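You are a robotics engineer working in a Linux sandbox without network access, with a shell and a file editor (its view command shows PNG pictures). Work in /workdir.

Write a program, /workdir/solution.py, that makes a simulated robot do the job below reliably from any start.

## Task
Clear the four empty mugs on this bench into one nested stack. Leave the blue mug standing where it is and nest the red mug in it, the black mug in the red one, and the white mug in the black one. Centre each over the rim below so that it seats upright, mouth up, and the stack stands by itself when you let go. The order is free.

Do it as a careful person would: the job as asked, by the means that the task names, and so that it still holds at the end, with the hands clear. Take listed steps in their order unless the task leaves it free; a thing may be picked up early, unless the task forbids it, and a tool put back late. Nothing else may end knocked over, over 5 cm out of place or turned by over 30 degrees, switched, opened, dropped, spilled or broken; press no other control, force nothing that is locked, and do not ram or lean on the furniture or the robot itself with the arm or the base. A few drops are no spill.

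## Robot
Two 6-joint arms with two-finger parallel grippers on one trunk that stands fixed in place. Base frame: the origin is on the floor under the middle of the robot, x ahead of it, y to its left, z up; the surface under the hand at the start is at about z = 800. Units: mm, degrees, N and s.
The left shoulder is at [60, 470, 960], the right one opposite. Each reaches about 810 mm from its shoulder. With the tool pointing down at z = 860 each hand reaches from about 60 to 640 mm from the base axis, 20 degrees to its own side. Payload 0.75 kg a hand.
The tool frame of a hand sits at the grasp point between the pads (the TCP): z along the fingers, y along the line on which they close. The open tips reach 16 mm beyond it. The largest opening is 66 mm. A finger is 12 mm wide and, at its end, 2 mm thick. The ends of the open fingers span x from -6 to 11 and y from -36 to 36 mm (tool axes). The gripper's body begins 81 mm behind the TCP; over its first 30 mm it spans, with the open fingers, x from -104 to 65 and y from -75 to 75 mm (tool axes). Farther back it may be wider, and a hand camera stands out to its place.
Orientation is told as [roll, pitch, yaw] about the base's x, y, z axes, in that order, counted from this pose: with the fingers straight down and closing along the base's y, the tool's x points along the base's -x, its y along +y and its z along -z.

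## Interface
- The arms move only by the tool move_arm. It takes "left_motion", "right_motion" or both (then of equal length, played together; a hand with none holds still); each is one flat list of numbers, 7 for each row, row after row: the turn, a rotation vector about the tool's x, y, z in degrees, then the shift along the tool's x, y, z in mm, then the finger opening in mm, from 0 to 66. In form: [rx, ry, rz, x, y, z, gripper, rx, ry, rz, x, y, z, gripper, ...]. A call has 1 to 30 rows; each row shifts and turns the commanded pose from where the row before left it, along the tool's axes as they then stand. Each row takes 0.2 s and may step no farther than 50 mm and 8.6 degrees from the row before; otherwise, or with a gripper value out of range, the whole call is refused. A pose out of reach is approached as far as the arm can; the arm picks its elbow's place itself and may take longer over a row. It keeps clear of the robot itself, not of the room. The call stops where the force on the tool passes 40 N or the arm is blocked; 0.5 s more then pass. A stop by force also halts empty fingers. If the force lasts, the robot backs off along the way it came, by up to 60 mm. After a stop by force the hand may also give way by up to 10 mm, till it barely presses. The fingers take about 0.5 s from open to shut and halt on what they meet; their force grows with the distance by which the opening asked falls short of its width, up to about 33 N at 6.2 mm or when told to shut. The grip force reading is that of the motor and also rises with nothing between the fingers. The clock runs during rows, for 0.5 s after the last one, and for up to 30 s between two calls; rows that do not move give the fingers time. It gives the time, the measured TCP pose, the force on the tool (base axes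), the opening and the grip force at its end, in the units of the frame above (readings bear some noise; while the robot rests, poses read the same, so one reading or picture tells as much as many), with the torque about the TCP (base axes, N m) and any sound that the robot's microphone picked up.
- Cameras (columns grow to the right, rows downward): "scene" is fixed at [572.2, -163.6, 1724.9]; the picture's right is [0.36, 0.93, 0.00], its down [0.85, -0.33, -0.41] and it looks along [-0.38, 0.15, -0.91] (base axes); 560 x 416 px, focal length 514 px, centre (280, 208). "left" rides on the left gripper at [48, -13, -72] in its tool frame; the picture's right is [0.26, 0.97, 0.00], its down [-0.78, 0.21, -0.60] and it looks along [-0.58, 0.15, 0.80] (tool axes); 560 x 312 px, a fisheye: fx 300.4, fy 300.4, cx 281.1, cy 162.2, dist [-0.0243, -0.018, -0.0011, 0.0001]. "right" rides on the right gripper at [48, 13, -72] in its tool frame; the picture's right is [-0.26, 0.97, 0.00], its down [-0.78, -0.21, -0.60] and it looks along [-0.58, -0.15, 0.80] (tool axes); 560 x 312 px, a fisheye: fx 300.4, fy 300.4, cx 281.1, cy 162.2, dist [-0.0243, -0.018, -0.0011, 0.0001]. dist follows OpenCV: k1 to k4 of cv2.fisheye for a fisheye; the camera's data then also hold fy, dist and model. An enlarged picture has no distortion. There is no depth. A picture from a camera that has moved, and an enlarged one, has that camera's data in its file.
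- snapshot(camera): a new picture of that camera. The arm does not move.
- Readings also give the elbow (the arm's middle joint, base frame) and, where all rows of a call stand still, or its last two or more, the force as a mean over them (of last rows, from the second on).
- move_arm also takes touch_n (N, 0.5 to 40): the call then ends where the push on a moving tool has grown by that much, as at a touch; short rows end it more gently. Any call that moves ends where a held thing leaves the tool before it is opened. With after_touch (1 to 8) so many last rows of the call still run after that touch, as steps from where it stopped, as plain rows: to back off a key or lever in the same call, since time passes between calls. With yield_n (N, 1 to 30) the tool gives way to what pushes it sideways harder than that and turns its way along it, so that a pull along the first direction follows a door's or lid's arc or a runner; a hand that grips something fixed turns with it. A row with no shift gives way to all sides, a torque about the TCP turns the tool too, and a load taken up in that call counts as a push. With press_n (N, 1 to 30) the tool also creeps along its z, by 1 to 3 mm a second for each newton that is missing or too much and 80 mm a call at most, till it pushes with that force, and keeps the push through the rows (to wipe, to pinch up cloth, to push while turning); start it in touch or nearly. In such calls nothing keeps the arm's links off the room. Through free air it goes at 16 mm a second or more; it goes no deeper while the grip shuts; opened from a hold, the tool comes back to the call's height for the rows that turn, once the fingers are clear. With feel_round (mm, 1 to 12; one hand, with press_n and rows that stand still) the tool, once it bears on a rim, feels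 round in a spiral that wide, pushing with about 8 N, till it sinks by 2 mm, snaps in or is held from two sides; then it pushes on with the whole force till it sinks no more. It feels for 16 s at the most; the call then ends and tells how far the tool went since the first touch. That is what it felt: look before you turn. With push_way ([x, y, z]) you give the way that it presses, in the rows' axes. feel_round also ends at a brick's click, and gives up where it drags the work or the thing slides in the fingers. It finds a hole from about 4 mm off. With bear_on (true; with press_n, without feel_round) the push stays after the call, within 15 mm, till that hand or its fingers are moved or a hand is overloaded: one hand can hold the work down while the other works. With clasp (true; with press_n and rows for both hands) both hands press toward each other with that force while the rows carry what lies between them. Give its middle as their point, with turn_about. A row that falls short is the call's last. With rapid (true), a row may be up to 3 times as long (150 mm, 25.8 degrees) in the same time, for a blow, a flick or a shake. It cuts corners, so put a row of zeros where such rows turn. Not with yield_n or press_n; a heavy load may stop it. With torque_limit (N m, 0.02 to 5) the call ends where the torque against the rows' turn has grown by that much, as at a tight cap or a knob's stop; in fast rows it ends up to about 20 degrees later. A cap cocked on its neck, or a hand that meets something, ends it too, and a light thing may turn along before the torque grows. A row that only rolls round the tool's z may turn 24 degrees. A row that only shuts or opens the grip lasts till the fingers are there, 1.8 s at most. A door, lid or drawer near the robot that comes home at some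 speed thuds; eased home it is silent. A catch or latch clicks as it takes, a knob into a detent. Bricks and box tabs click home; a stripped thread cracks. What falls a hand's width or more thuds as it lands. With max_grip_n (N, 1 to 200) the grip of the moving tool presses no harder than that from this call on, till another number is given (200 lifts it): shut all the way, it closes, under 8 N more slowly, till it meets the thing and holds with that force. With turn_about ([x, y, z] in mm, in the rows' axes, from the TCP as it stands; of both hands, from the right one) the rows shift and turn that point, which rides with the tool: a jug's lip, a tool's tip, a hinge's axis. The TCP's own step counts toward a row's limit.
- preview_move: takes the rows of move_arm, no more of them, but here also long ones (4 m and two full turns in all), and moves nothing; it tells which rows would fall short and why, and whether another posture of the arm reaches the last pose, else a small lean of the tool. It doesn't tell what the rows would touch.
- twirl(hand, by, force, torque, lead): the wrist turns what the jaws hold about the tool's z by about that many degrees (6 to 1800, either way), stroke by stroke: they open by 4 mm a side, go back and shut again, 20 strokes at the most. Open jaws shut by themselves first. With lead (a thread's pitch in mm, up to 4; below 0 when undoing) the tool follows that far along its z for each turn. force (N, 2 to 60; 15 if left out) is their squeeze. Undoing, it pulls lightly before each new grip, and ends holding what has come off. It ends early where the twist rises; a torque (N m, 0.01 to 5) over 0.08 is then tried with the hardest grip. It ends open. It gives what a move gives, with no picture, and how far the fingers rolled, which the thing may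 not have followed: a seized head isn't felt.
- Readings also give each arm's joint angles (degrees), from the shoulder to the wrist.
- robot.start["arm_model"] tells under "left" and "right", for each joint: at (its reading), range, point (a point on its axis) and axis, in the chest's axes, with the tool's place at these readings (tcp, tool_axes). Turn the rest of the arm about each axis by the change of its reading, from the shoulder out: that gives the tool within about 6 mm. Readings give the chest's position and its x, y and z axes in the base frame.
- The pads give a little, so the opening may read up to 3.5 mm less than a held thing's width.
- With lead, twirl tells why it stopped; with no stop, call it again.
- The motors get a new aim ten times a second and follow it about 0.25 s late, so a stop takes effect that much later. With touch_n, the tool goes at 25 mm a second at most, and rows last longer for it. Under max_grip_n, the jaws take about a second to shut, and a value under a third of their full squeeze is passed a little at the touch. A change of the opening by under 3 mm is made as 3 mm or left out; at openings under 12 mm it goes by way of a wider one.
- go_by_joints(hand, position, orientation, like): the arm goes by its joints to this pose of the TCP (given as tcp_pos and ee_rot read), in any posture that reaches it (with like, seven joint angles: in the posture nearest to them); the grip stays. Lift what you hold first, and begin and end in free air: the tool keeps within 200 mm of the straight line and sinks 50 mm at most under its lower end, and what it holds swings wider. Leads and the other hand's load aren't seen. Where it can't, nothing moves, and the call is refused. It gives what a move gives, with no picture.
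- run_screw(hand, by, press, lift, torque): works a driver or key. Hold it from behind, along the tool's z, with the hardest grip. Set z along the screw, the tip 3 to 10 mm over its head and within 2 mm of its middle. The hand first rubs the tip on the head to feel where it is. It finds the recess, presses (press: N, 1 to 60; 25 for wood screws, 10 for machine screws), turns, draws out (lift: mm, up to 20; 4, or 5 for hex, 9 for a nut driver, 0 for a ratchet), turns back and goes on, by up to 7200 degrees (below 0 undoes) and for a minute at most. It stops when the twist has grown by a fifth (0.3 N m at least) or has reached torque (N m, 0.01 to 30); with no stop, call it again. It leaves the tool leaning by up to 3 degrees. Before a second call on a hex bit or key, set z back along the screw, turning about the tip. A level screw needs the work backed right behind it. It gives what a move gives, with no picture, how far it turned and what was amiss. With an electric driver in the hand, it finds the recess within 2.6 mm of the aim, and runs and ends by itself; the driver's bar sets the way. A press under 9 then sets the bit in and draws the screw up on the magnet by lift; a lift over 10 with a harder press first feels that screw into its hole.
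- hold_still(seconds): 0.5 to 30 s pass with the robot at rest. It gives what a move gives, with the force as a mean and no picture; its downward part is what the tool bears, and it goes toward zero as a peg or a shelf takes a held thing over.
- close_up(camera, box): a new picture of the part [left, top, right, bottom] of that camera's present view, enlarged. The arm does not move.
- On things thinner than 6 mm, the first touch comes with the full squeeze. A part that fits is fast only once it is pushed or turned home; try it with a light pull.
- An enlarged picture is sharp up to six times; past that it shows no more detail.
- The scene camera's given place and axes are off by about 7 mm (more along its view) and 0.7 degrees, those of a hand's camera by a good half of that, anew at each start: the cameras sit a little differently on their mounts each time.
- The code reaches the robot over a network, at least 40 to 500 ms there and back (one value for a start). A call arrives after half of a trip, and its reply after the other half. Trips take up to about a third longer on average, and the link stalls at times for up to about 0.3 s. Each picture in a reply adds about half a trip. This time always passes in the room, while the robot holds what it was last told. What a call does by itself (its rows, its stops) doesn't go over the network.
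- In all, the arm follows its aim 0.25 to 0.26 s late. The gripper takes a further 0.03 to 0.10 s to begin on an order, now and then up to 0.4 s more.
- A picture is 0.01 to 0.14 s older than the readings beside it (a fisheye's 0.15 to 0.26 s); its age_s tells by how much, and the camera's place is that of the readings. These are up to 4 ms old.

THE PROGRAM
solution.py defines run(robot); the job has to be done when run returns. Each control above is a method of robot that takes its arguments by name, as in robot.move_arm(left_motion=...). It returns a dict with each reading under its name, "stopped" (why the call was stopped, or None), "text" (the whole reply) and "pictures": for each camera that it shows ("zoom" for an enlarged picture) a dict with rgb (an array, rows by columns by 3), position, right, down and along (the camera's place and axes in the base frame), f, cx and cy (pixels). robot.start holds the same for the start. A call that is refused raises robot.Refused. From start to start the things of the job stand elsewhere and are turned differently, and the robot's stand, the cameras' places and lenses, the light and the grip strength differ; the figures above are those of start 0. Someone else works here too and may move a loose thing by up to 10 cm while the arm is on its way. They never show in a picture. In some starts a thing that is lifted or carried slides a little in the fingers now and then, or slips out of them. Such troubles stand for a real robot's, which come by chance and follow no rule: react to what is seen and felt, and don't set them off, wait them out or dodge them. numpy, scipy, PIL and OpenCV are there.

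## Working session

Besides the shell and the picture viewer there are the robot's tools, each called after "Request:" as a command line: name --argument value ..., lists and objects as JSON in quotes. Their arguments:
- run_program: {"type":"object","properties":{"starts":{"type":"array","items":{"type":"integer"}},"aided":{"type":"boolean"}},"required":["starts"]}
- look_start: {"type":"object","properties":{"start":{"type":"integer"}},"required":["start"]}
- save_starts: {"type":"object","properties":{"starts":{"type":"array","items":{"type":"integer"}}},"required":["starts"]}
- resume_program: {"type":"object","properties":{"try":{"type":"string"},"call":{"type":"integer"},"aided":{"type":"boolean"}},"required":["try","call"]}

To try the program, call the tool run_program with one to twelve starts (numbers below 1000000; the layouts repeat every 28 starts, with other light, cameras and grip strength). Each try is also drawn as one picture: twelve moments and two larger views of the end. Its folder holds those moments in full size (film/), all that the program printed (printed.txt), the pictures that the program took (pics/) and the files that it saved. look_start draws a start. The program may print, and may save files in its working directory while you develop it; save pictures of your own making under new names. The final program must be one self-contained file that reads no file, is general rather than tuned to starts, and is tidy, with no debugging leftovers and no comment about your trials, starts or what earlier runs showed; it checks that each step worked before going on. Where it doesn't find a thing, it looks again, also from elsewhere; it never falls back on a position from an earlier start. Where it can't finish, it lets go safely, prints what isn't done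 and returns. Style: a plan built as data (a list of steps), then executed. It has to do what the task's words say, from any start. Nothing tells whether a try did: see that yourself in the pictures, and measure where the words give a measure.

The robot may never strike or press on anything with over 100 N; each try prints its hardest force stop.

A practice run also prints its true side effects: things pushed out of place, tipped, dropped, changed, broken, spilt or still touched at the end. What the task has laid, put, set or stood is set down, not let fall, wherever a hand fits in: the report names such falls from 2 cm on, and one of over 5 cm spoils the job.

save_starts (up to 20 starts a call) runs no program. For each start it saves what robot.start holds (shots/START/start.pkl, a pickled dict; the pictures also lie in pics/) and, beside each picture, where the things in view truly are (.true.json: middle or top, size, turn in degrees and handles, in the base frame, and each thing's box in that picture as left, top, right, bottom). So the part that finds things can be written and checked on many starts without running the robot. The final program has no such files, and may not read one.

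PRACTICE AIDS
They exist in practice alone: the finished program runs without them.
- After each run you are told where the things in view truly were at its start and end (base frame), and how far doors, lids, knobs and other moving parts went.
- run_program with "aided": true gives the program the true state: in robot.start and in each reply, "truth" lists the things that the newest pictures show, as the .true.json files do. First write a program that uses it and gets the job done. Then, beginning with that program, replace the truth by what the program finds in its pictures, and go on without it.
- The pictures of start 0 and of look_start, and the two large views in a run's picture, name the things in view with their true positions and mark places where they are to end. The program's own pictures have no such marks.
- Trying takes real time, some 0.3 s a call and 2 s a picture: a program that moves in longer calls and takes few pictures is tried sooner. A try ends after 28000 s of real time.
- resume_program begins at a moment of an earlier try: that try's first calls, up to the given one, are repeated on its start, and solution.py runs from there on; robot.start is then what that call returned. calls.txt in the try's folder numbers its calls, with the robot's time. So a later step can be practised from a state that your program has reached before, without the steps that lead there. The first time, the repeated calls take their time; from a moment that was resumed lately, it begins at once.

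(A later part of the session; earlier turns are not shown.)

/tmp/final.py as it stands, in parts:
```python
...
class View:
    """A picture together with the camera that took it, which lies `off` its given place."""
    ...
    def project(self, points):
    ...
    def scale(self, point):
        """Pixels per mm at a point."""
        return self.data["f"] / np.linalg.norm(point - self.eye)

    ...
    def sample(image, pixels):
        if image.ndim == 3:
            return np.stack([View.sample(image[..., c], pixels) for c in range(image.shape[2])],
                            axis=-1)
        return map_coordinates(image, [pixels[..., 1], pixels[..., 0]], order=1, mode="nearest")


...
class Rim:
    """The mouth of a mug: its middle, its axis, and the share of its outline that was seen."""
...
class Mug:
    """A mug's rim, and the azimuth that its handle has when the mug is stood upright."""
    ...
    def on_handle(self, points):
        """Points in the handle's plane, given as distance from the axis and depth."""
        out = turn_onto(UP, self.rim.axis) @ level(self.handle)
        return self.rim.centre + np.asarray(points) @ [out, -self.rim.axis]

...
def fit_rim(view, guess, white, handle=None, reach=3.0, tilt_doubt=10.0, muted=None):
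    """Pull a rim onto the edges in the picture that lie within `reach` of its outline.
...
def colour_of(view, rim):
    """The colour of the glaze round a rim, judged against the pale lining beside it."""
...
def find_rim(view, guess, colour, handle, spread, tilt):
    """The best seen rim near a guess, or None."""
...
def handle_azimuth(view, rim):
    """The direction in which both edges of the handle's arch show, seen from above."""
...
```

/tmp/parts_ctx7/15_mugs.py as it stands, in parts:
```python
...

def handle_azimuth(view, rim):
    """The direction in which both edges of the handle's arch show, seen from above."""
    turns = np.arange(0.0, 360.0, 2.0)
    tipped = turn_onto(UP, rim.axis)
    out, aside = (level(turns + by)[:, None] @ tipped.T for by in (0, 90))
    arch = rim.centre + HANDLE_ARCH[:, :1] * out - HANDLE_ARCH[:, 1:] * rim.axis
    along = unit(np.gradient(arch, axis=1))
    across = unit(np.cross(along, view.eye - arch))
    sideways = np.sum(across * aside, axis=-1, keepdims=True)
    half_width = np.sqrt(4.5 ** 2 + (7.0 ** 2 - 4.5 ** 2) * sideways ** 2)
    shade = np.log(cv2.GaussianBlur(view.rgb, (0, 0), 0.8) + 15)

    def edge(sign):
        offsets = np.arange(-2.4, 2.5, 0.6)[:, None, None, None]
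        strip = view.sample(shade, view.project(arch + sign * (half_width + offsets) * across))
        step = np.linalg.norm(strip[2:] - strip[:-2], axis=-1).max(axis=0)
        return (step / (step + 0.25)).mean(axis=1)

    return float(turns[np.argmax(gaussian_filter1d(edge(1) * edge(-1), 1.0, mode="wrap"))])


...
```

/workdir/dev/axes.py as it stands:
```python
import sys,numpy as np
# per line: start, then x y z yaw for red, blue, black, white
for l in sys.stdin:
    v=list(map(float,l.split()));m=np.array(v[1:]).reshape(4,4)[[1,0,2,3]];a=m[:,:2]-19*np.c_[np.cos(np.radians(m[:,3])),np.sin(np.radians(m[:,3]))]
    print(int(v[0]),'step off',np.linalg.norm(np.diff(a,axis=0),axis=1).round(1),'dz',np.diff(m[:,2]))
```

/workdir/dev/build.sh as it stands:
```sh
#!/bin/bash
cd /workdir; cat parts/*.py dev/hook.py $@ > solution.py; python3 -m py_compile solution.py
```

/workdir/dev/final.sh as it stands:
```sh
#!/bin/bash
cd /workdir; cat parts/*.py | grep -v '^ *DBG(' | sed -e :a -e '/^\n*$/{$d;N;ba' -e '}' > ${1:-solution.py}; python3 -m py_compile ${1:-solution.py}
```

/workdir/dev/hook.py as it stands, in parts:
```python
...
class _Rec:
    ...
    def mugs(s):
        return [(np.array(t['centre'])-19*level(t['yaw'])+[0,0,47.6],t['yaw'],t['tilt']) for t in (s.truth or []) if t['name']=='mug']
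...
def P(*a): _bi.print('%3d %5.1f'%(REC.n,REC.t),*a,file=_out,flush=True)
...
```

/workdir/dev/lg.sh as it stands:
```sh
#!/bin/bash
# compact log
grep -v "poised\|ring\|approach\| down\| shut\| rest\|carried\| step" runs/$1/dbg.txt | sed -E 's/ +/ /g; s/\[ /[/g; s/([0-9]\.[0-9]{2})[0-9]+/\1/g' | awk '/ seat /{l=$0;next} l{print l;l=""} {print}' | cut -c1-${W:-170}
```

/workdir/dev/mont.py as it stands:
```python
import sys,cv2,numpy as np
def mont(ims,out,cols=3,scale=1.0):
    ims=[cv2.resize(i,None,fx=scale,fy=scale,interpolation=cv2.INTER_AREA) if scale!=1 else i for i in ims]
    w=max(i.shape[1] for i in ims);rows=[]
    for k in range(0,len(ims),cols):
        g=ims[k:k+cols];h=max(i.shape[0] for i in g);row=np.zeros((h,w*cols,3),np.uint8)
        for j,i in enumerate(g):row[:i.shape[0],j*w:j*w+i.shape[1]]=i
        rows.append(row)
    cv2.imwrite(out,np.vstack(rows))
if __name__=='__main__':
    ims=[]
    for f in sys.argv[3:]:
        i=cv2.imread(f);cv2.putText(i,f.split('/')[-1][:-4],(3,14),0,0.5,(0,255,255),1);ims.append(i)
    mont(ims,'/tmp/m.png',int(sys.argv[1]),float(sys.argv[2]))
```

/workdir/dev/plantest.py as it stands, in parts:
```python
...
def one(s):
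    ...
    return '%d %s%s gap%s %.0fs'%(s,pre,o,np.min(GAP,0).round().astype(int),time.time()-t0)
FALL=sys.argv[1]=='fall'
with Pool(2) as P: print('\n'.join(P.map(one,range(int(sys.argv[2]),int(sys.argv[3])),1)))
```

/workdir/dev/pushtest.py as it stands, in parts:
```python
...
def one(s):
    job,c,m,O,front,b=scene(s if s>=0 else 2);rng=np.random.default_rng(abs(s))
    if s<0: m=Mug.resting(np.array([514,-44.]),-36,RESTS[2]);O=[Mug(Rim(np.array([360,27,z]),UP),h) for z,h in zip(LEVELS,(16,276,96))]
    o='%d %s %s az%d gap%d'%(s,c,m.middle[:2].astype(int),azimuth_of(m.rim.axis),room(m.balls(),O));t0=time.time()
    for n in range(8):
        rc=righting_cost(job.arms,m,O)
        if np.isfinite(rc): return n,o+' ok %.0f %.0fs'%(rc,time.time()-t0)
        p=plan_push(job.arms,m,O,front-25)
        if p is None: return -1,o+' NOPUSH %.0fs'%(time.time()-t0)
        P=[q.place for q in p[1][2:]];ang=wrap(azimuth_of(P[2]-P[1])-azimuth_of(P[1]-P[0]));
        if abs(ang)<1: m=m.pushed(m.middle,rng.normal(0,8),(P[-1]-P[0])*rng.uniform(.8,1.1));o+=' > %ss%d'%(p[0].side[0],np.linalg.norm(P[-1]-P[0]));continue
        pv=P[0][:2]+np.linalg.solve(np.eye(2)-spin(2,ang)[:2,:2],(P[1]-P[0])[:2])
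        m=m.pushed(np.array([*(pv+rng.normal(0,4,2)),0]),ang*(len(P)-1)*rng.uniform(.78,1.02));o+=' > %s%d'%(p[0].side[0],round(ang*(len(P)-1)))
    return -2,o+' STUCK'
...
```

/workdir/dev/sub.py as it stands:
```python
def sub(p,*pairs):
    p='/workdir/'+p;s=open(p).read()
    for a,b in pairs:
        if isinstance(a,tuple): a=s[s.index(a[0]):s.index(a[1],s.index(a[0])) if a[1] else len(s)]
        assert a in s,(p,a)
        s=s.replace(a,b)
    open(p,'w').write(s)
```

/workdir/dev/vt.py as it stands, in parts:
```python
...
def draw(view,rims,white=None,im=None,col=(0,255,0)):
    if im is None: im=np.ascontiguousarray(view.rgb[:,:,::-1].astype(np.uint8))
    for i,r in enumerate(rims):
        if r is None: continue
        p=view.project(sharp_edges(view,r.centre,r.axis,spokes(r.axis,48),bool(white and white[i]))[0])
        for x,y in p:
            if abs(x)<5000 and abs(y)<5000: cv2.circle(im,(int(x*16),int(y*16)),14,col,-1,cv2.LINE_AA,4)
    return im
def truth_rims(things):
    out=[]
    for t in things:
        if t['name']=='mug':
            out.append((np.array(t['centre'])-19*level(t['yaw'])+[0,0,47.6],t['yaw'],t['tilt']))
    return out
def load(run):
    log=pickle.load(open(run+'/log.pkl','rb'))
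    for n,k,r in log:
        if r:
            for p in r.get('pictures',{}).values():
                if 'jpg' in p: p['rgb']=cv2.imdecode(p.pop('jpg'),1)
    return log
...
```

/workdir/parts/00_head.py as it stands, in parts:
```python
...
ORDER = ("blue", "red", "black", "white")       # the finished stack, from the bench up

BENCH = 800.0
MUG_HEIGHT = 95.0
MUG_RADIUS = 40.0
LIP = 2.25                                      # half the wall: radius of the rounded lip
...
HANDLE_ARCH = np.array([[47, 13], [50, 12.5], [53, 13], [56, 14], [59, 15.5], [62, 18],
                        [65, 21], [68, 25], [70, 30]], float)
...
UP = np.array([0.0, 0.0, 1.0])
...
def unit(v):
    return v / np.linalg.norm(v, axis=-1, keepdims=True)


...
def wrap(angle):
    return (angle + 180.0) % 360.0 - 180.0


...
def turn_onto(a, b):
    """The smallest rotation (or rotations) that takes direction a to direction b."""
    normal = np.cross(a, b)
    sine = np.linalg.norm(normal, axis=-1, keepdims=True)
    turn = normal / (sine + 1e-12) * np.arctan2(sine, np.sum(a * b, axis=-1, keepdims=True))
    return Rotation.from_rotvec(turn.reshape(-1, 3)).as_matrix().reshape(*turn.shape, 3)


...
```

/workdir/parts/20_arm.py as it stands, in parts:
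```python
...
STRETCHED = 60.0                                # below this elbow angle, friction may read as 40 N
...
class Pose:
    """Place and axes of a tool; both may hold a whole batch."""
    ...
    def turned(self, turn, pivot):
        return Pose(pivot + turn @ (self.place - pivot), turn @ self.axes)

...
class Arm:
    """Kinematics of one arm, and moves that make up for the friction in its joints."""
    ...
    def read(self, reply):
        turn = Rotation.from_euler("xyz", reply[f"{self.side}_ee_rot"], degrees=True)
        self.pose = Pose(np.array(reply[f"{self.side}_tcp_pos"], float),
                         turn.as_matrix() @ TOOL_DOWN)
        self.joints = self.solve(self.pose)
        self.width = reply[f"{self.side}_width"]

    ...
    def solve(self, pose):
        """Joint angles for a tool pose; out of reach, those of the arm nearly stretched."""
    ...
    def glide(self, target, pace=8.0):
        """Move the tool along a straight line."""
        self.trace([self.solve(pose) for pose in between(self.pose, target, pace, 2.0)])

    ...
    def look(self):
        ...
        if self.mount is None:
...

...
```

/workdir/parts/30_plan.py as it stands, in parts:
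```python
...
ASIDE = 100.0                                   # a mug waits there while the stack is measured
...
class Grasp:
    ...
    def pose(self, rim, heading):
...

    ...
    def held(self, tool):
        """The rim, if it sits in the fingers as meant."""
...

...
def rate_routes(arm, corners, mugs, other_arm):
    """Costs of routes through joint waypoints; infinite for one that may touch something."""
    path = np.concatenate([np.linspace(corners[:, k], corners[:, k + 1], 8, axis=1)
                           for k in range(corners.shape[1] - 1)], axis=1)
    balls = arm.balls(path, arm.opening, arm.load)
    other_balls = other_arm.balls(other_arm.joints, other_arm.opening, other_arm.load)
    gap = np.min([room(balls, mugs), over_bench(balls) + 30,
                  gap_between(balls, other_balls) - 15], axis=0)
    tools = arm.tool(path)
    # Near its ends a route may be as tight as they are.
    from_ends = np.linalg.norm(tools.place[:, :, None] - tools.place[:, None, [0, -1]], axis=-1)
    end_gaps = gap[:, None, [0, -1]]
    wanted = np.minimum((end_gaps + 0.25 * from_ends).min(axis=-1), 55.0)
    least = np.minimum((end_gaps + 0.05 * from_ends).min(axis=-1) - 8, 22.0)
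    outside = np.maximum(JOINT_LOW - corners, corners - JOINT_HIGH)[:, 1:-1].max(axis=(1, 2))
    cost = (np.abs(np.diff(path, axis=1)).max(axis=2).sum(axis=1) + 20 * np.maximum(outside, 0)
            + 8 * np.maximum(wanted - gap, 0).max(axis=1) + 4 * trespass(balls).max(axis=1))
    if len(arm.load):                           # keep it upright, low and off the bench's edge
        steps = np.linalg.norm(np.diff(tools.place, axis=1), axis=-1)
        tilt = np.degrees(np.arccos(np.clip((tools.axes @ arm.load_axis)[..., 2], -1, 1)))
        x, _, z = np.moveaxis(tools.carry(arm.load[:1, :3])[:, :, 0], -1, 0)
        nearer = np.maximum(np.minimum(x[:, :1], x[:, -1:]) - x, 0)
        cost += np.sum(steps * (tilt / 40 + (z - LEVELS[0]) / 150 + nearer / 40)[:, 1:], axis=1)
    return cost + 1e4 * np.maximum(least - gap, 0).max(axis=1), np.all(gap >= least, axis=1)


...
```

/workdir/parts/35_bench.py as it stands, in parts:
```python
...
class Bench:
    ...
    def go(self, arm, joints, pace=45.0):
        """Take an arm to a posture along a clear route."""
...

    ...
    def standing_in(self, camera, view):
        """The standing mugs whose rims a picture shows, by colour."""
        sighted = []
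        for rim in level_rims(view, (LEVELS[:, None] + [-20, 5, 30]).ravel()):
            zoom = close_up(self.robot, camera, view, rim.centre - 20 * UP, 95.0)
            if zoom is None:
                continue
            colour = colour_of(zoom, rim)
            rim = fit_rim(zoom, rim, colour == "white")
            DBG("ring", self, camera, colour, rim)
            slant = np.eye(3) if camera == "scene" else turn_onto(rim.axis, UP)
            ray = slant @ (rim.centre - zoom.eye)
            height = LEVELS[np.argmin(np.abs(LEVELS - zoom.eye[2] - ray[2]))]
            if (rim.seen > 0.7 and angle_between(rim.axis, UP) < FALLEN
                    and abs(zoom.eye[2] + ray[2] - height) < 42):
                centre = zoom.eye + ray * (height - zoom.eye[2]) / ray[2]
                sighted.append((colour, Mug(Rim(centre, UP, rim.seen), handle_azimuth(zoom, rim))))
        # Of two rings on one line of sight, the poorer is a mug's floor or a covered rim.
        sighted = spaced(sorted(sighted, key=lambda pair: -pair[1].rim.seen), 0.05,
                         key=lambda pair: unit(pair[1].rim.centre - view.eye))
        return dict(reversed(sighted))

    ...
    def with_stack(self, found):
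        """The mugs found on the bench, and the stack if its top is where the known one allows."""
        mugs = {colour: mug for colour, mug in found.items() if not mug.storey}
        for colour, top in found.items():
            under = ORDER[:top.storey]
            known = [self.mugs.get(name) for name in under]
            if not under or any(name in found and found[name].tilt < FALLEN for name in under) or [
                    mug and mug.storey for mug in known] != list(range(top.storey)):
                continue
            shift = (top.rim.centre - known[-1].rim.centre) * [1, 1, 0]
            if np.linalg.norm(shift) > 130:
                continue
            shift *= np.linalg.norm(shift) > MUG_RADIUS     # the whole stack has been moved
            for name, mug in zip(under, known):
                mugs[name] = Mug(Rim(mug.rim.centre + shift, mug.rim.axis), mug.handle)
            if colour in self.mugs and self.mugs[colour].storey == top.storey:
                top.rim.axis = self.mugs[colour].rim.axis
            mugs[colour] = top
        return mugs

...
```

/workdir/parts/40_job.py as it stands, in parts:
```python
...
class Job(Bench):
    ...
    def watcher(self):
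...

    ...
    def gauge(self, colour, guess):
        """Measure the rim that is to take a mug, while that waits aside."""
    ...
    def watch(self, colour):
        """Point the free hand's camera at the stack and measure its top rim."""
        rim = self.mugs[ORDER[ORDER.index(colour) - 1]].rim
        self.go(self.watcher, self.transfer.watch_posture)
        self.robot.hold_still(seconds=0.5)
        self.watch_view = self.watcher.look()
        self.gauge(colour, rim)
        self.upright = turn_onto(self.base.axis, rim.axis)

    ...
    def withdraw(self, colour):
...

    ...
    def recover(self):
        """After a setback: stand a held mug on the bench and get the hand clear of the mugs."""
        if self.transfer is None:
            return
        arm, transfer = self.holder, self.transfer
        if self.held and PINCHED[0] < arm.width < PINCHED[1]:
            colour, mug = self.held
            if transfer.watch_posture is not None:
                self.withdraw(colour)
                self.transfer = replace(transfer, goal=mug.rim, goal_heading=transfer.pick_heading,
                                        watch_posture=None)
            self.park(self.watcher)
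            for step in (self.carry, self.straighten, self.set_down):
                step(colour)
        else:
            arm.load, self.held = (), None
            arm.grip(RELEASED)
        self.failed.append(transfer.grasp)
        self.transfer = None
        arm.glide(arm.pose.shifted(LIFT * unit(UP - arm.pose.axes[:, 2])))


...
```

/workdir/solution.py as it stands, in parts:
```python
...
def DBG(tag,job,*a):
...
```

```bash
cd /workdir; grep "choose\|lifted" runs/036_start200/dbg.txt | cut -c1-150; cat /tmp/up_new.txt | sed 's/ gap.*//' | grep -E "f[45][0-9]/|/[45][0-9]"; python3 - <<'E'
exec(open('/workdir/dev/vt.py').read())
st=pickle.load(open('/workdir/shots/4/start.pkl','rb'))
class R: start=st
a=Arm(R,'left')
import os
for f in sorted(glob.glob('runs/035_start200/pics/*left*.json')):
    n=int(os.path.basename(f).split('_')[0])
    j=json.load(open(f));ax=Rotation.from_matrix([j[k] for k in('right','down','along')]).as_matrix();A=ax.T@a.camera.axes.T;p=Pose(np.array(j['position'])-A@a.camera.place,A)
    if n>300: print(os.path.basename(f),p.place.round(),a.solve(p).round())
E
```

```text
  8   8.5 choose left 15.0 1 -120.0 -30.0 goal [309.1  69.  985.5] cost6.7
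 18  39.2 lifted tcp [332.  228.4 915.1] w4.9 F[ -1.   0. -14.]
 57  88.6 choose right 45.0 -1 70.0 40.0 goal [ 306.7   72.6 1076. ] cost9.7
 68 122.2 lifted tcp [504.   34.4 919.8] w9.1 F[23. 22. -6.]
109 174.5 choose right 15.0 -1 80.0 -10.0 goal [ 360. -100.  895.] cost1.3
119 206.7 lifted tcp [ 427.  -197.2  915.6] w5.3 F[  2.   0. -12.]
145 228.6 choose left 45.0 -1 -30.0 -80.0 goal [ 312.6   74.3 1166.5] cost10.8
165 270.6 lifted tcp [ 363.4 -108.9  918.3] w8.6 F[  0.  -1. -12.]
2  | l15+1 c6 f118/72 | r35-1 c10 f57/66 | SHIFT[500 -40] r25-1 c3 f103/65 | l45+1 c14 f50/71
4  | l15+1 c7 f113/93 | l35+1 c10 f67/96 | SHIFT[ 360 -100] r15-1 c1 f100/98 | l45-1 c11 f54/88
7  | l15+1 c6 f129/82 | l25+1 c8 f76/78 | SHIFT[460   0] r45-1 c5 f98/74 | l45+1 c11 f58/80
16  | SHIFT[340  80] l15-1 c2 f101/98 | r25+1 c7 f64/96 | r35-1 c9 f59/94 | r35-1 c8 f127/76
27  | l15+1 c7 f133/86 | r45-1 c9 f77/74 | SHIFT[ 360 -140] r15+1 c1 f113/103 | l45-1 c12 f52/82
344_left.json [316. -92. 943.] [-75.  36.  71.  43.  48. -67.]
347_left.json [319. -76. 943.] [-73.  33.  75.  40.  46. -65.]
369_left.json [ 359. -105.  909.] [-71.  43.  64.  41.  44. -63.]
386_left.json [ 320. -106.  952.] [-75.  38.  66.  42.  49. -65.]
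389_left.json [322. -89. 935.] [-73.  36.  70.  38.  48. -63.]
392_left.json [325. -86. 941.] [-73.  36.  69.  38.  49. -62.]
```

```bash
cd /workdir; sed -n '1,/for s in map/p' dev/t8.py | head -30; cat > dev/foldtest.py <<'E'
import sys
src=open('/workdir/dev/plantest.py').read().split("FALL=sys.argv")[0];exec(src)
FALL=False;_pr=plan_route
def plan_route(arm,goal,mugs,other):
    arm.routes+=SEED;r=_pr(arm,goal,mugs,other);f=min(q[2] for q in r[:-1])
    if f<60: F.append('%s%d(%d,%d)'%('L' if len(arm.load) else '',f,arm.joints[2],goal[2]))
    return r
def two(a):
    global F,SEED
    F=[];SEED=a[1];o=one(a[0]);return '%d %s %s'%(a[0],F,o[o.index(' gap')-(40 if '!!!' in o else 0):])
with Pool(2) as P: print('\n'.join(P.map(two,[(s,k) for s in (2,4,7,16,27,11) for k in (0,7)],1)))
E
OMP_NUM_THREADS=1 python3 dev/foldtest.py
```

```text
exec(open('/workdir/dev/vt.py').read())
DBG=lambda *a:None
class Fake:
    def __init__(s,st): s.start=st
C=['red','blue','black','white']
def fake_travel(arm,way,pace=0):
    path=np.concatenate([np.linspace(a,b,20) for a,b in itertools.pairwise([arm.joints,*way])]);b=arm.balls(path,arm.opening,arm.load)
    o=job.other(arm);g=min(room(b,list(job.mugs.values())).min(),99);ga=min(gap_between(b,o.balls(o.joints,o.opening,o.load)).min(),99)
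    GAP.append((g,ga));
    if len(arm.load):
        t=arm.tool(path).place;st=np.linalg.norm(np.diff(t,axis=0),axis=1);LOW.append('%d/%d'%(st[t[1:,2]<950].sum(),st.sum()))
    arm.joints=way[-1];arm.pose=arm.tool(way[-1])
Arm.travel=fake_travel
def put(arm,pose): arm.pose=pose;arm.joints=arm.solve(pose)
for s in map(int,sys.argv[1:]):
2 ['52(51,115)']  gap[24 78] 29s
2 ['L58(47,79)', '46(53,115)']  gap[24 78] 29s
4 ['L45(52,92)']  gap[32 78] 37s
4 ['L41(52,92)']  gap[32 78] 35s
7 []  gap[23 78] 24s
7 []  gap[23 78] 26s
16 ['L59(61,102)', 'L54(56,97)', '57(58,115)']  gap[22 54] 19s
16 ['L59(61,102)', 'L55(56,97)']  gap[22 54] 23s
27 ['L43(50,87)']  gap[27 79] 28s
27 ['L24(50,87)']  gap[27 79] 30s
11 []  gap[25 80] 20s
11 ['53(50,115)']  gap[25 80] 20s
```

```bash
cd /workdir; python3 - <<'E'
exec(open('/workdir/dev/sub.py').read())
sub('parts/30_plan.py',
('''    cost = (np.abs(np.diff(path, axis=1)).max(axis=2).sum(axis=1) + 20 * np.maximum(outside, 0)
''','''    stretch = np.maximum(STRETCHED - corners[:, 1:-1, 2], 0).max(axis=1)
    cost = (np.abs(np.diff(path, axis=1)).max(axis=2).sum(axis=1)
            + 20 * np.maximum(outside, 0) + stretch ** 2
'''))
E
OMP_NUM_THREADS=1 python3 dev/foldtest.py
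```

```text
2 []  gap[24 78] 31s
2 []  gap[24 78] 30s
4 ['L53(52,92)']  gap[29 78] 30s
4 ['L54(52,92)']  gap[20 78] 34s
7 []  gap[23 78] 28s
7 []  gap[23 78] 23s
16 ['L59(61,102)', 'L57(56,97)']  gap[22 54] 23s
16 ['L58(56,97)']  gap[22 54] 20s
27 ['L56(50,87)']  gap[21 79] 23s
27 ['L54(50,87)']  gap[17 79] 25s
11 []  gap[25 80] 20s
11 []  gap[25 80] 15s
```

```bash
cd /workdir; python3 - <<'E'
exec(open('/workdir/dev/sub.py').read())
sub('parts/30_plan.py',("+ stretch ** 2\n","+ stretch ** 2 / 2\n"))
sub('parts/40_job.py',('''                self.withdraw(colour)
                self.transfer = replace(''','''                if np.linalg.norm(transfer.grasp.held(arm.pose).centre - transfer.goal.centre) < ASIDE:
                    self.withdraw(colour)
                self.transfer = replace('''))
sub('parts/40_job.py',('''                if np.linalg.norm(transfer.grasp.held(arm.pose).centre - transfer.goal.centre) < ASIDE:
''','''                off_seat = transfer.grasp.held(arm.pose).centre - transfer.goal.centre
                if np.linalg.norm(off_seat) < ASIDE:
'''))
E
python3 dev/pics.py 420 036_start201:4 036_start201:5 036_start201:6 036_start201:7 036_start201:26 036_start201:40; grep -n "ring\|watch" runs/036_start201/dbg.txt | head -4
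```

```text
1:  7   8.2 ring scene white [ 358.3 -139.1  896.5] 0.83
11: 26  55.6 watch seen0.81 0.81 [308.1  10.4 894.4] [308.1  10.3 894.6] [ 2.9 -3. ] [ 2.7 -2.8]
20: 47  85.9 ring scene white [ 354.7 -152.4  896.5] 0.85
21: 48  85.9 ring scene black [ 341.1   -5.9 1081.5] 0.49
```

View /tmp/m.png

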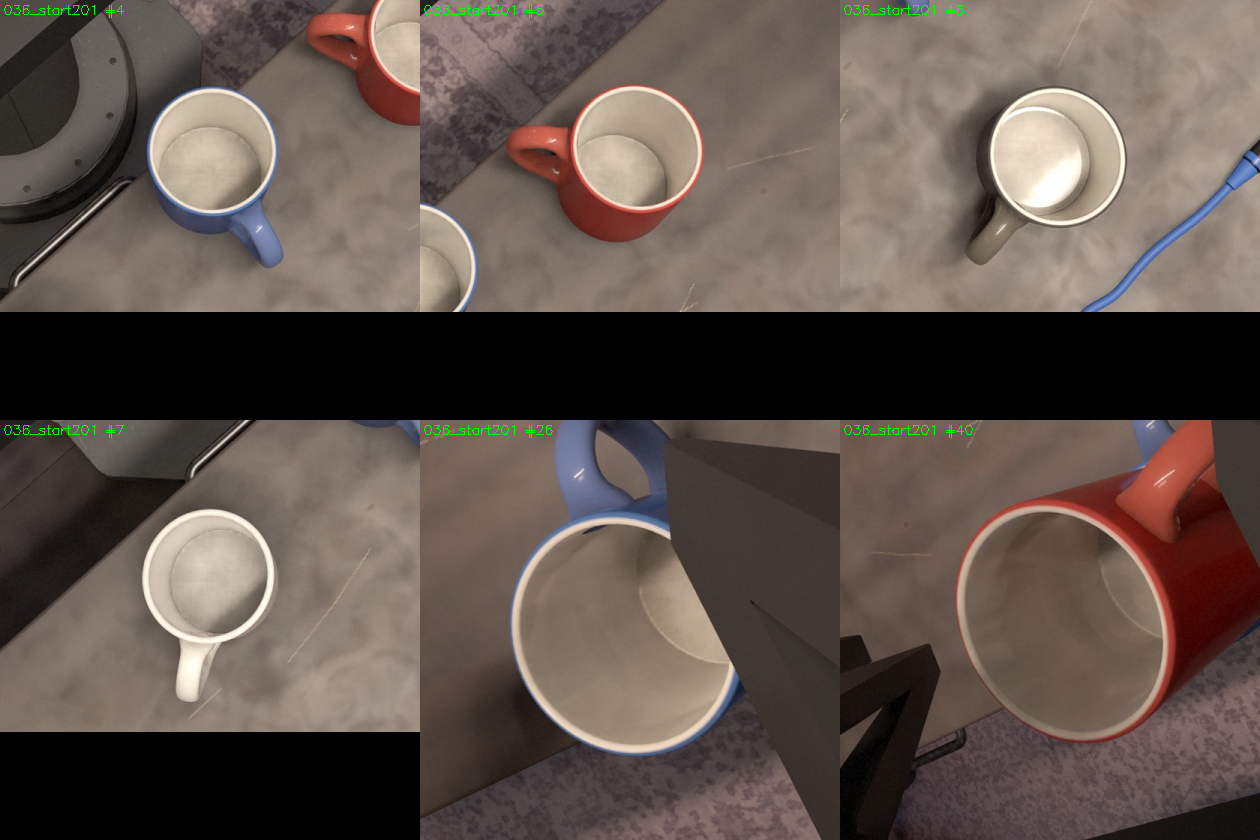

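```bash
cd /workdir; cat > dev/handledata.py <<'E'
exec(open('/workdir/dev/vt.py').read())
import os
D=[];C=['red','blue','black','white']
for d in sorted(glob.glob('runs/0[23][0-9]_start*')):
    if int(d[5:8])<27 or not os.path.exists(d+'/log.pkl'): continue
    log=pickle.load(open(d+'/log.pkl','rb'));T={}
    calls=[e for e in log if e[2]];last=None;n=0
    for nm,k,r in calls:
        if nm=='close_up' and k['camera']=='scene' and r.get('truth'):
            p=r['pictures']['zoom'];p['rgb']=cv2.imdecode(p.pop('jpg'),1);v=View(p)
            ms=[m for m in truth_rims(r['truth']) if m[2]<6];h,w=v.pale.shape
            ms=[m for m in ms if np.linalg.norm(v.project(m[0]-20*UP)-[w/2,h/2])<45*v.scale(m[0])]
            if not ms or abs(w/v.scale(ms[0][0])-190)>25: continue
            m=max(ms,key=lambda m:m[0][2]);key=(round(m[0][0]/8),round(m[0][1]/8),round(m[0][2]/30))
            if key in T: continue
            rim=find_rim(v,Rim(m[0],UP),'red',None,20,3.)
            if rim is None or rim.seen<.6: continue
            c=colour_of(v,rim);rim=fit_rim(v,rim,c=='white')
            if rim.seen<.7: continue
            T[key]=1;p['jpg']=cv2.imencode('.png',p.pop('rgb'))[1];D.append(dict(run=d[5:],pic=p,rim=(rim.centre,rim.axis),colour=c,yaw=m[1]))
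pickle.dump(D,open('/tmp/handles.pkl','wb'));print(len(D))
E
cat > dev/handletest.py <<'E'
exec(open('/workdir/dev/vt.py').read())
D=pickle.load(open('/tmp/handles.pkl','rb'));bad=[];E=[]
for k in D:
    p=dict(k['pic']);p['rgb']=cv2.imdecode(p['jpg'],1);v=View(p);rim=Rim(*k['rim']);h=handle_azimuth(v,rim);e=wrap(h-k['yaw']);E.append(e)
    if abs(e)>15:
        im=draw(v,[]);x=v.project(Mug(rim,h).on_handle(HANDLE_ARCH))
        for q in x: cv2.circle(im,tuple(map(int,q)),3,(0,255,0),-1)
        cv2.putText(im,k['run'][:3]+k['run'][9:]+' '+k['colour']+' %d'%rim.centre[2],(5,30),0,1,(0,255,255),2);bad.append(cv2.resize(im,(280,208),interpolation=cv2.INTER_AREA))
E=np.abs(E);print(len(E),'bad',len(bad),'median',np.median(E),'p95',np.percentile(E,95))
bad=bad[:20]
while len(bad)%5: bad.append(bad[0]*0)
if bad: cv2.imwrite('/tmp/m.png',np.vstack([np.hstack(bad[i:i+5]) for i in range(0,len(bad),5)]))
E
OMP_NUM_THREADS=1 timeout 560 python3 dev/handledata.py && python3 dev/handletest.py
```

```text
9
9 bad 2 median 0.0 p95 164.6
```

View /tmp/m.png

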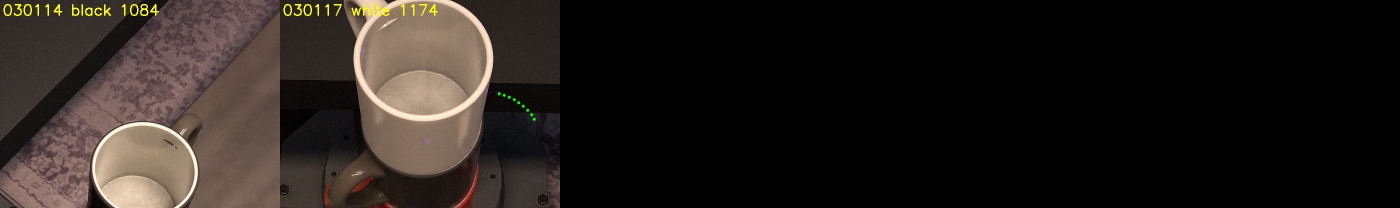

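```bash
cd /workdir; sed -i 's|abs(w/v.scale(ms\[0\]\[0\])-190)>25|abs(h/v.scale(ms[0][0])-190)>35|; s|<45\*v.scale|<35*v.scale|' dev/handledata.py; OMP_NUM_THREADS=1 timeout 570 python3 dev/handledata.py && python3 dev/handletest.py
```

```text
338
338 bad 12 median 1.0 p95 3.0
```

View /tmp/m.png

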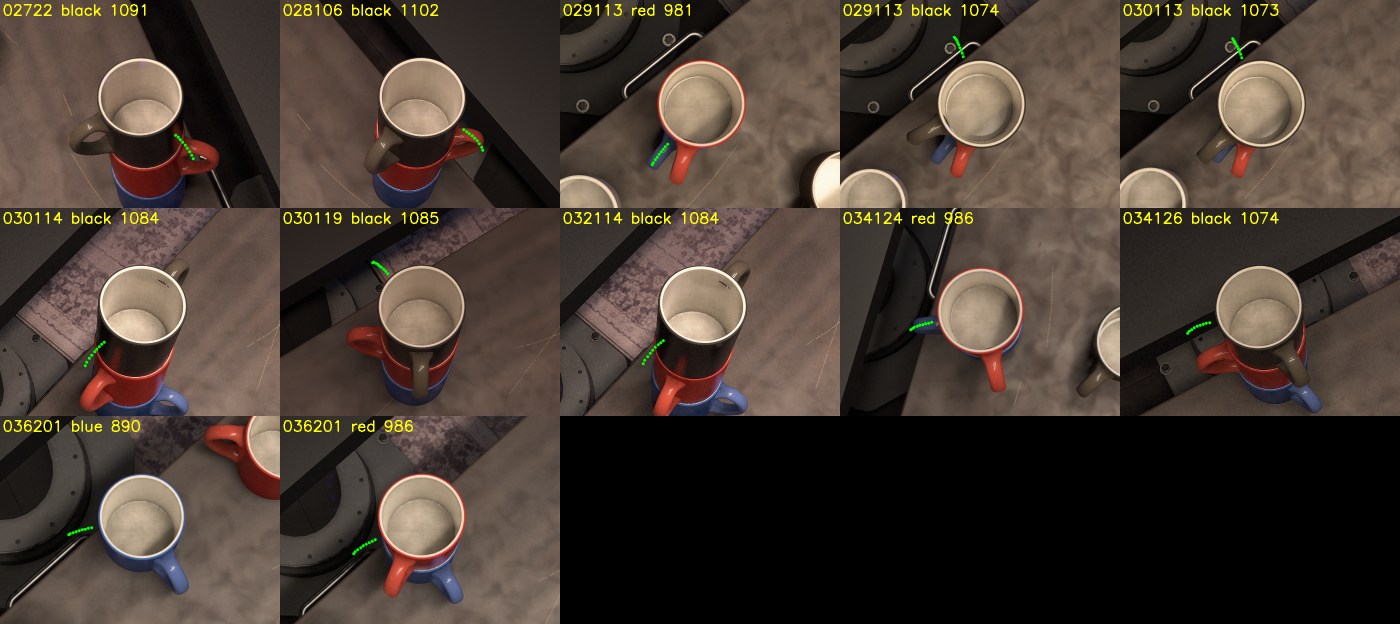

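```bash
cd /workdir; python3 - <<'E'
exec(open('/workdir/dev/sub.py').read())
sub('parts/15_mugs.py',
('''def handle_azimuth(view, rim):
    """The direction in which both edges of the handle's arch show, seen from above."""
''','''def handle_azimuth(view, rim, colour):
    """The direction in which the handle's arch shows both its edges and the mug's colour."""
'''),
('''    return float(turns[np.argmax(gaussian_filter1d(edge(1) * edge(-1), 1.0, mode="wrap"))])
''','''    tint = np.exp(view.sample(shade, view.project(arch)).mean(axis=1) @ TINTS[colour])
    return float(turns[np.argmax(gaussian_filter1d(edge(1) * edge(-1) * tint, 1.0, mode="wrap"))])
'''))
sub('parts/00_head.py',('''
BENCH = 800.0
''','''# Weights on the logarithms of a pixel's red, green and blue that make each glaze stand out.
TINTS = {"blue": (-2, 0, 2), "red": (2, -2, 0), "black": (0, 0, 0), "white": (0, 0, 1)}

BENCH = 800.0
'''))
sub('parts/35_bench.py',('''                sighted.append((colour, Mug(Rim(centre, UP, rim.seen), handle_azimuth(zoom, rim))))
''','''                handle = handle_azimuth(zoom, rim, colour)
                sighted.append((colour, Mug(Rim(centre, UP, rim.seen), handle)))
'''),
('''                top.rim.axis = self.mugs[colour].rim.axis
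''','''                top.rim.axis, top.handle = self.mugs[colour].rim.axis, self.mugs[colour].handle
'''))
sub('dev/handletest.py',("handle_azimuth(v,rim)","handle_azimuth(v,rim,k['colour'])"),("    if abs(e)>15:\n","    if abs(e)>15:\n        print(k['colour'],round(rim.centre[2]),end='; ')\n"))
E
python3 dev/handletest.py
cat > dev/tilts.py <<'E'
exec(open('/workdir/dev/vt.py').read())
import os,re
R=[]
for d in sorted(sum([glob.glob('runs/%s_start*'%a) for a in sys.argv[1:]],[])):
    log=pickle.load(open(d+'/log.pkl','rb'));T={}
    for n,k,r in log:
        for m in truth_rims((r or {}).get('truth') or []):
            s=(m[0][2]-895)/91
            if s>.5 and abs(m[0][2]-895-91.3*round(s))<3.5: T[round(s)]=m[2]
    S=[float(x) for x in re.findall(r'watch seen\S+ (\S+)',open(d+'/dbg.txt').read())]
    print(d[5:8],d[14:],[int(T.get(i,-1)) for i in (1,2,3)],S[:4],end=' | ')
E
python3 dev/tilts.py 028 029 030 032 034 036
```

```text
black 1091; black 1103; black 1075; black 1074; black 1084; black 1085; black 1084; black 1074; 338 bad 8 median 1.0 p95 2.0
028 101 [1, 1, 0] [0.99, 0.99, 1.0, 0.95] | 028 102 [2, 0, 0] [0.98, 0.99, 0.99, 0.98] | 028 103 [0, 0, 1] [0.92, 0.97, 0.97] | 028 104 [1, 1, 3] [0.99, 1.0, 0.99] | 028 105 [4, 0, 0] [0.99, 0.99, 0.99, 0.99] | 028 106 [1, 1, 2] [1.0, 1.0, 0.94, 0.96] | 028 107 [1, 0, 1] [1.0, 1.0, 0.97] | 028 2 [2, 1, 1] [1.0, 0.97, 0.98] | 029 105 [0, 1, 0] [0.99, 0.99, 0.99, 0.96] | 029 106 [2, 0, 2] [1.0, 1.0, 0.95] | 029 108 [2, 2, -1] [1.0, 0.99] | 029 109 [3, 2, 0] [1.0, 1.0, 1.0, 1.0] | 029 110 [1, 2, 1] [1.0, 0.99, 0.99] | 029 111 [1, 1, 0] [1.0, 1.0, 0.99] | 029 112 [1, 0, 1] [0.99, 1.0, 0.99] | 029 113 [2, 3, 3] [1.0, 1.0, 0.95] | 030 108 [1, 0, 1] [0.99, 0.99, 0.98] | 030 113 [4, 0, 2] [1.0, 1.0, 1.0, 0.98] | 030 114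 [1, 1, -1] [1.0, 1.0] | 030 115 [2, 0, -1] [0.99, 0.99, 0.99] | 030 116 [2, 2, 1] [1.0, 1.0, 0.99] | 030 117 [1, 2, 1] [1.0, 0.99, 1.0, 0.99] | 030 118 [1, 0, 1] [1.0, 1.0, 0.98] | 030 119 [1, 1, 2] [1.0, 0.99, 0.99] | 032 114 [1, 3, 1] [1.0, 1.0, 0.99, 0.99] | 032 115 [1, 0, 0] [0.99, 0.99, 0.99, 0.98] | 032 120 [0, 1, 1] [1.0, 1.0, 0.98] | 032 121 [2, 0, 1] [0.99, 0.97, 0.97] | 032 122 [2, 1, 1] [0.99, 0.99, 1.0, 0.99] | 032 123 [2, 10, 2] [0.99, 0.99, 1.0, 0.98] | 034 123 [4, 2, 3] [0.99, 0.99, 1.0, 0.98] | 034 124 [1, 1, 2] [1.0, 1.0, 0.99] | 034 125 [1, 2, 0] [1.0, 0.95, 0.98] | 034 126 [1, 0, 3] [0.99, 1.0, 0.97] | 034 127 [1, 2, 1] [1.0, 1.0, 0.99] | 034 128 [0, 0, 1] [0.99, 1.0, 0.98] | 034 129 [1, 1, 1] [1.0, 1.0, 0.97] | 034 130 [1, 1, 1] [0.99, 0.98, 0.98] | 036 200 [1, 1, 0] [0.98, 0.99, 0.99] | 036 201 [3, 4, 4] [0.81, 1.0, 0.97] | 
```

```bash
cd /workdir; python3 - <<'E'
exec(open('/workdir/dev/sub.py').read())
sub('parts/40_job.py',
('''        """Point the free hand's camera at the stack and measure its top rim."""
        rim = self.mugs[ORDER[ORDER.index(colour) - 1]].rim
        self.go(self.watcher, self.transfer.watch_posture)
        self.robot.hold_still(seconds=0.5)
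        self.watch_view = self.watcher.look()
        self.gauge(colour, rim)
''','''        """Point the free hand's camera at the stack, anew if a finger hides it, and measure it."""
        arm, rim = self.watcher, self.mugs[ORDER[ORDER.index(colour) - 1]].rim
        self.go(arm, self.transfer.watch_posture)
        for again in (False, True):
            self.robot.hold_still(seconds=0.5)
            self.watch_view = arm.look()
            self.gauge(colour, self.base if again else rim)
            if again or self.base.seen > 0.9:
                break
            eye = self.watch_view.eye
            turn = turn_onto(unit(rim.centre - eye), unit(self.base.centre - eye))
            arm.glide(arm.pose.turned(turn, eye))
'''))
E
sh dev/build.sh; awk 'length>100{print FILENAME":"FNR": "$0}' parts/*.py
```

```text
(no output)
```

Request:
run_program --starts '[201,139,144,142]' --aided true

```text
start 201: the program ran to its end; ended at 337 s after 189 calls; force stops 0; side effects: none; picture: runs/037_start201/film.png
truly, at the start (base frame, mm): mug middle [345.0, 146.0, 847.0], turned -144.0 degrees; mug middle [339.0, 4.0, 847.0], turned -11.0 degrees; mug middle [512.0, -29.0, 847.0], turned -81.0 degrees; mug middle [365.0, -180.0, 847.0], turned -54.0 degrees; blue second plug middle [602.0, 108.0, 807.0], turned 0.0 degrees; session bench purple drawer middle [456.0, -80.0, 678.0], slid to 0.0 (shut 0.0, open 340.0)
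truly, at the end (base frame, mm): mug middle [328.0, -10.0, 939.0], turned -67.0 degrees; mug middle [339.0, 4.0, 847.0], turned -11.0 degrees; mug middle [324.0, -12.0, 1030.0], turned -76.0 degrees; mug middle [330.0, -10.0, 1122.0], turned -53.0 degrees
truly, parts that move: session bench purple drawer slides from 0 (shut) to 340 (open) mm: 0 at the start, 0 to 0 on the way, 0 at the end; session bench black drawer slides from 0 (shut) to 340 (open) mm: 0 at the start, 0 to 0 on the way, 0 at the end; lead tester test button slides from 0 (shut) to 3 (open) mm: -0 at the start, -0 to -0 on the way, -0 at the end
The four mugs stand in one stack.

start 139: the program ran to its end; ended at 376 s after 201 calls; force stops 0; side effects: none; picture: runs/037_start139/film.png
truly, at the start (base frame, mm): mug middle [327.0, 281.0, 847.0], turned -28.0 degrees; mug middle [340.0, 63.0, 847.0], turned 27.0 degrees; mug middle [467.0, -3.0, 847.0], turned 92.0 degrees; mug middle [380.0, -195.0, 847.0], turned -4.0 degrees; blue second plug middle [552.0, 208.0, 807.0], turned 0.0 degrees; blue first plug middle [627.0, 218.0, 807.0], turned 0.0 degrees; blue patch lead middle [590.0, 63.0, 804.0]; rehearsal cassette middle [557.0, -150.0, 805.0], turned -89.0 degrees; microphone lead middle [589.0, 431.0, 805.0]; red second plug middle [682.0, 208.0, 807.0], turned 0.0 degrees; session bench purple drawer middle [406.0, 20.0, 678.0], slid to 0.0 (shut 0.0, open 340.0); old drive middle [607.0, -310.0, 873.0], turned -90.0 degrees
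truly, at the end (base frame, mm): mug middle [320.0, 38.0, 939.0], turned -104.0 degrees; mug middle [340.0, 63.0, 847.0], turned 27.0 degrees; mug middle [334.0, 70.0, 1030.0], turned 57.0 degrees; mug middle [339.0, 47.0, 1121.0], turned -32.0 degrees; red foam windscreen middle [552.0, -425.0, 835.0]
truly, parts that move: session bench purple drawer slides from 0 (shut) to 340 (open) mm: 0 at the start, 0 to 0 on the way, 0 at the end; session bench black drawer slides from 0 (shut) to 340 (open) mm: 0 at the start, 0 to 0 on the way, 0 at the end; green microphone end plug release tab turns from 0 (shut) to 9 (open) degrees: -0 at the start, -0 to -0 on the way, -0 at the end; lead tester power switch turns from 0 (shut) to 50 (open) degrees: -0 at the start, -0 to -0 on the way, -0 at the end; session bench grey drawer slides from 0 (shut) to 340 (open) mm: 0 at the start, 0 to 0 on the way, 0 at the end
The four mugs stand in one stack.

start 144: the program ran to its end; ended at 380 s after 224 calls; force stops 1, the hardest at 40 N; side effects: none; picture: runs/037_start144/film.png
truly, at the start (base frame, mm): mug middle [305.0, 267.0, 847.0], turned 90.0 degrees; mug middle [324.0, 69.0, 847.0], turned -16.0 degrees; mug middle [469.0, 55.0, 847.0], turned 69.0 degrees; mug middle [379.0, -178.0, 847.0], turned 105.0 degrees; blue second plug middle [552.0, 208.0, 807.0], turned 0.0 degrees; rehearsal cassette middle [557.0, -150.0, 805.0], turned -89.0 degrees; session bench purple drawer middle [406.0, 20.0, 678.0], slid to 0.0 (shut 0.0, open 340.0); blue patch lead middle [590.0, 63.0, 804.0]; blue first plug middle [627.0, 218.0, 807.0], turned 0.0 degrees
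truly, at the end (base frame, mm): mug middle [289.0, 73.0, 938.0], turned -175.0 degrees; mug middle [324.0, 69.0, 847.0], turned -16.0 degrees; mug middle [320.0, 85.0, 1030.0], turned 29.0 degrees; mug middle [318.0, 63.0, 1121.0], turned -53.0 degrees; red foam windscreen middle [552.0, -425.0, 835.0]
truly, parts that move: session bench purple drawer slides from 0 (shut) to 340 (open) mm: 0 at the start, 0 to 0 on the way, 0 at the end; session bench black drawer slides from 0 (shut) to 340 (open) mm: 0 at the start, 0 to 0 on the way, 0 at the end; lead tester power switch turns from 0 (shut) to 50 (open) degrees: -0 at the start, -0 to -0 on the way, -0 at the end; lead tester test button slides from 0 (shut) to 3 (open) mm: -0 at the start, -0 to -0 on the way, -0 at the end; cassette record key slides from 0 (shut) to 3 (open) mm: -0 at the start, -0 to -0 on the way, -0 at the end; cassette play key slides from 0 (shut) to 3 (open) mm: -0 at the start, -0 to -0 on the way, -0 at the end; television remote mute button slides from 0 (shut) to 3 (open) mm: -0 at the start, -0 to -0 on the way, -0 at the end
The four mugs stand in one stack.

start 142: the program ran to its end; ended at 482 s after 228 calls; force stops 0; side effects: none; picture: runs/037_start142/film.png
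truly, at the start (base frame, mm): mug middle [359.0, 204.0, 847.0], turned -30.0 degrees; mug middle [379.0, 30.0, 847.0], turned 17.0 degrees; mug middle [523.0, 24.0, 847.0], turned 92.0 degrees; mug middle [453.0, -200.0, 847.0], turned 26.0 degrees; blue second plug middle [602.0, 208.0, 807.0], turned 0.0 degrees; rehearsal cassette middle [607.0, -150.0, 805.0], turned -89.0 degrees
truly, at the end (base frame, mm): mug middle [360.0, 7.0, 939.0], turned -95.0 degrees; mug middle [379.0, 30.0, 847.0], turned 17.0 degrees; mug middle [359.0, 44.0, 1030.0], turned 93.0 degrees; mug middle [362.0, 46.0, 1121.0], turned 86.0 degrees
truly, parts that move: session bench purple drawer slides from 0 (shut) to 340 (open) mm: 0 at the start, 0 to 0 on the way, 0 at the end; session bench black drawer slides from 0 (shut) to 340 (open) mm: 0 at the start, 0 to 0 on the way, 0 at the end; lead tester power switch turns from 0 (shut) to 50 (open) degrees: -0 at the start, -0 to -0 on the way, -0 at the end; session bench grey drawer slides from 0 (shut) to 340 (open) mm: 0 at the start, 0 to 0 on the way, 0 at the end; television remote mute button slides from 0 (shut) to 3 (open) mm: -0 at the start, -0 to -0 on the way, -0 at the end
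Setback: the white mug has to stand elsewhere first.
The four mugs stand in one stack.
```

```bash
cd /workdir; python3 dev/tilts.py 037; echo; python3 - <<'E'
import pickle
L=[e for e in pickle.load(open('runs/037_start144/log.pkl','rb'))[1:] if e[2]]
for i,(n,k,r) in enumerate(L):
    if r.get('stopped'):
        s='left' if 'left_motion' in k else 'right';print(i+1,r['stopped'][:60],len(k[s+'_motion'])//7,r[s+'_tcp_pos'],r[s+'_joint angles'],r[s+'_ft_force'],r[s+'_width'],'before',L[i-1][2].get(s+'_tcp_pos'),L[i-1][2].get(s+'_joint angles'))
E
W=130 sh dev/lg.sh 037_start144 | tail -12; grep "choose" runs/037_start142/dbg.txt | cut -c1-100
```

```text
037 139 [0, 1, 1] [1.0, 0.98, 0.98] | 037 142 [2, 1, 1] [1.0, 0.98, 0.99] | 037 144 [2, 2, 1] [1.0, 1.0, 0.98] | 037 201 [1, 1, 0] [0.84, 1.0, 0.99, 0.98] | 
177 stopped in row 10 (left hand): the force on the tool passed  30 [265.3, -144.7, 928.4] [81.8, 48.7, 0.0, 48.9, -40.9, 61.9, 68.7] [-2.8, 31.2, -7.1] 6.1 before [345.0, -86.3, 917.9] [72.8, 42.4, 0.0, 62.1, -41.1, 55.4, 71.2]
123 194.1 survey white [385 -199 895] h104 t0 blue [308 73 895] h344 t0 red [306 73 986] h180 t0 black [305 74 1076] h38 t0 
123 194.1 choose right 15.0 -1 80.0 -10.0 goal [340. -80. 895.] cost1.9
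134 233.0 lifted tcp [420.7 -200.9 911.5] w4.9 F[0. 1. -11.]
136 238.8 lean 15.0 12 tcp [340.4 -116. 916.3] w4.6 F[-8. -14. -4.]
161 254.5 survey white [343 -71 895] h14 t0 blue [309 72 895] h344 t0 red [307 73 986] h180 t0 black [306 74 1076] h38 t0 T:(340 -
161 254.5 choose left 45.0 -1 -20.0 -80.0 goal [306. 73.7 1166.5] cost10.7
176 294.5 lifted tcp [345. -86.3 917.9] w6.1 F[8. -30. -5.]
184 319.5 watch seen0.99 0.98 [309.1 57.9 1058.7] [309.3 58.2 1058.4] [3.2 2.7] [3.2 2.8]
197 340.0 seat off [-0.9 0.5 3.4] tilt [-0.3 0.4] seen0.80 tcp [272.5 75.2 1163.8] w5.2 F[13. -14. 10.] T:(307 74 985 t2) (303 75 
198 343.3 opened 0 tcp [271.5 76.2 1163.3] w16.2 F[1. -3. 3.]
202 348.0 seat off [-0.1 2.2 2.4] tilt [-0.4 -0.1] seen0.97 tcp [269.4 77.7 1227.3] w30.2 F[-11. 15. -18.] 
224 362.9 survey blue [309 73 895] h344 t0 red [307 73 986] h180 t0 black [306 74 1076] h38 t0 white [305 77 1166] h-46 t0 
  7   9.4 choose left 15.0 1 40.0 -30.0 goal [362.7  31.4 985.5] cost5.8
 51 101.4 choose right 45.0 -1 30.0 40.0 goal [ 361.1   32.4 1076. ] cost10.0
104 209.3 choose right 35.0 -1 -30.0 20.0 goal [520. -20. 895.] cost4.1
142 277.3 choose right 35.0 -1 20.0 20.0 goal [520.  -0. 895.] cost6.5
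179 360.9 choose left 45.0 -1 -100.0 -70.0 goal [ 360.9   20.6 1166.5] cost13.7
```

```bash
cd /workdir; sh dev/final.sh; grep -c "DBG\|truth\|pickle\|open(" solution.py; cp solution.py dev/final_v2.py; md5sum solution.py
```

```text
0
bfbd9f2920f72242e321f6c8e34ab0a1  solution.py
```

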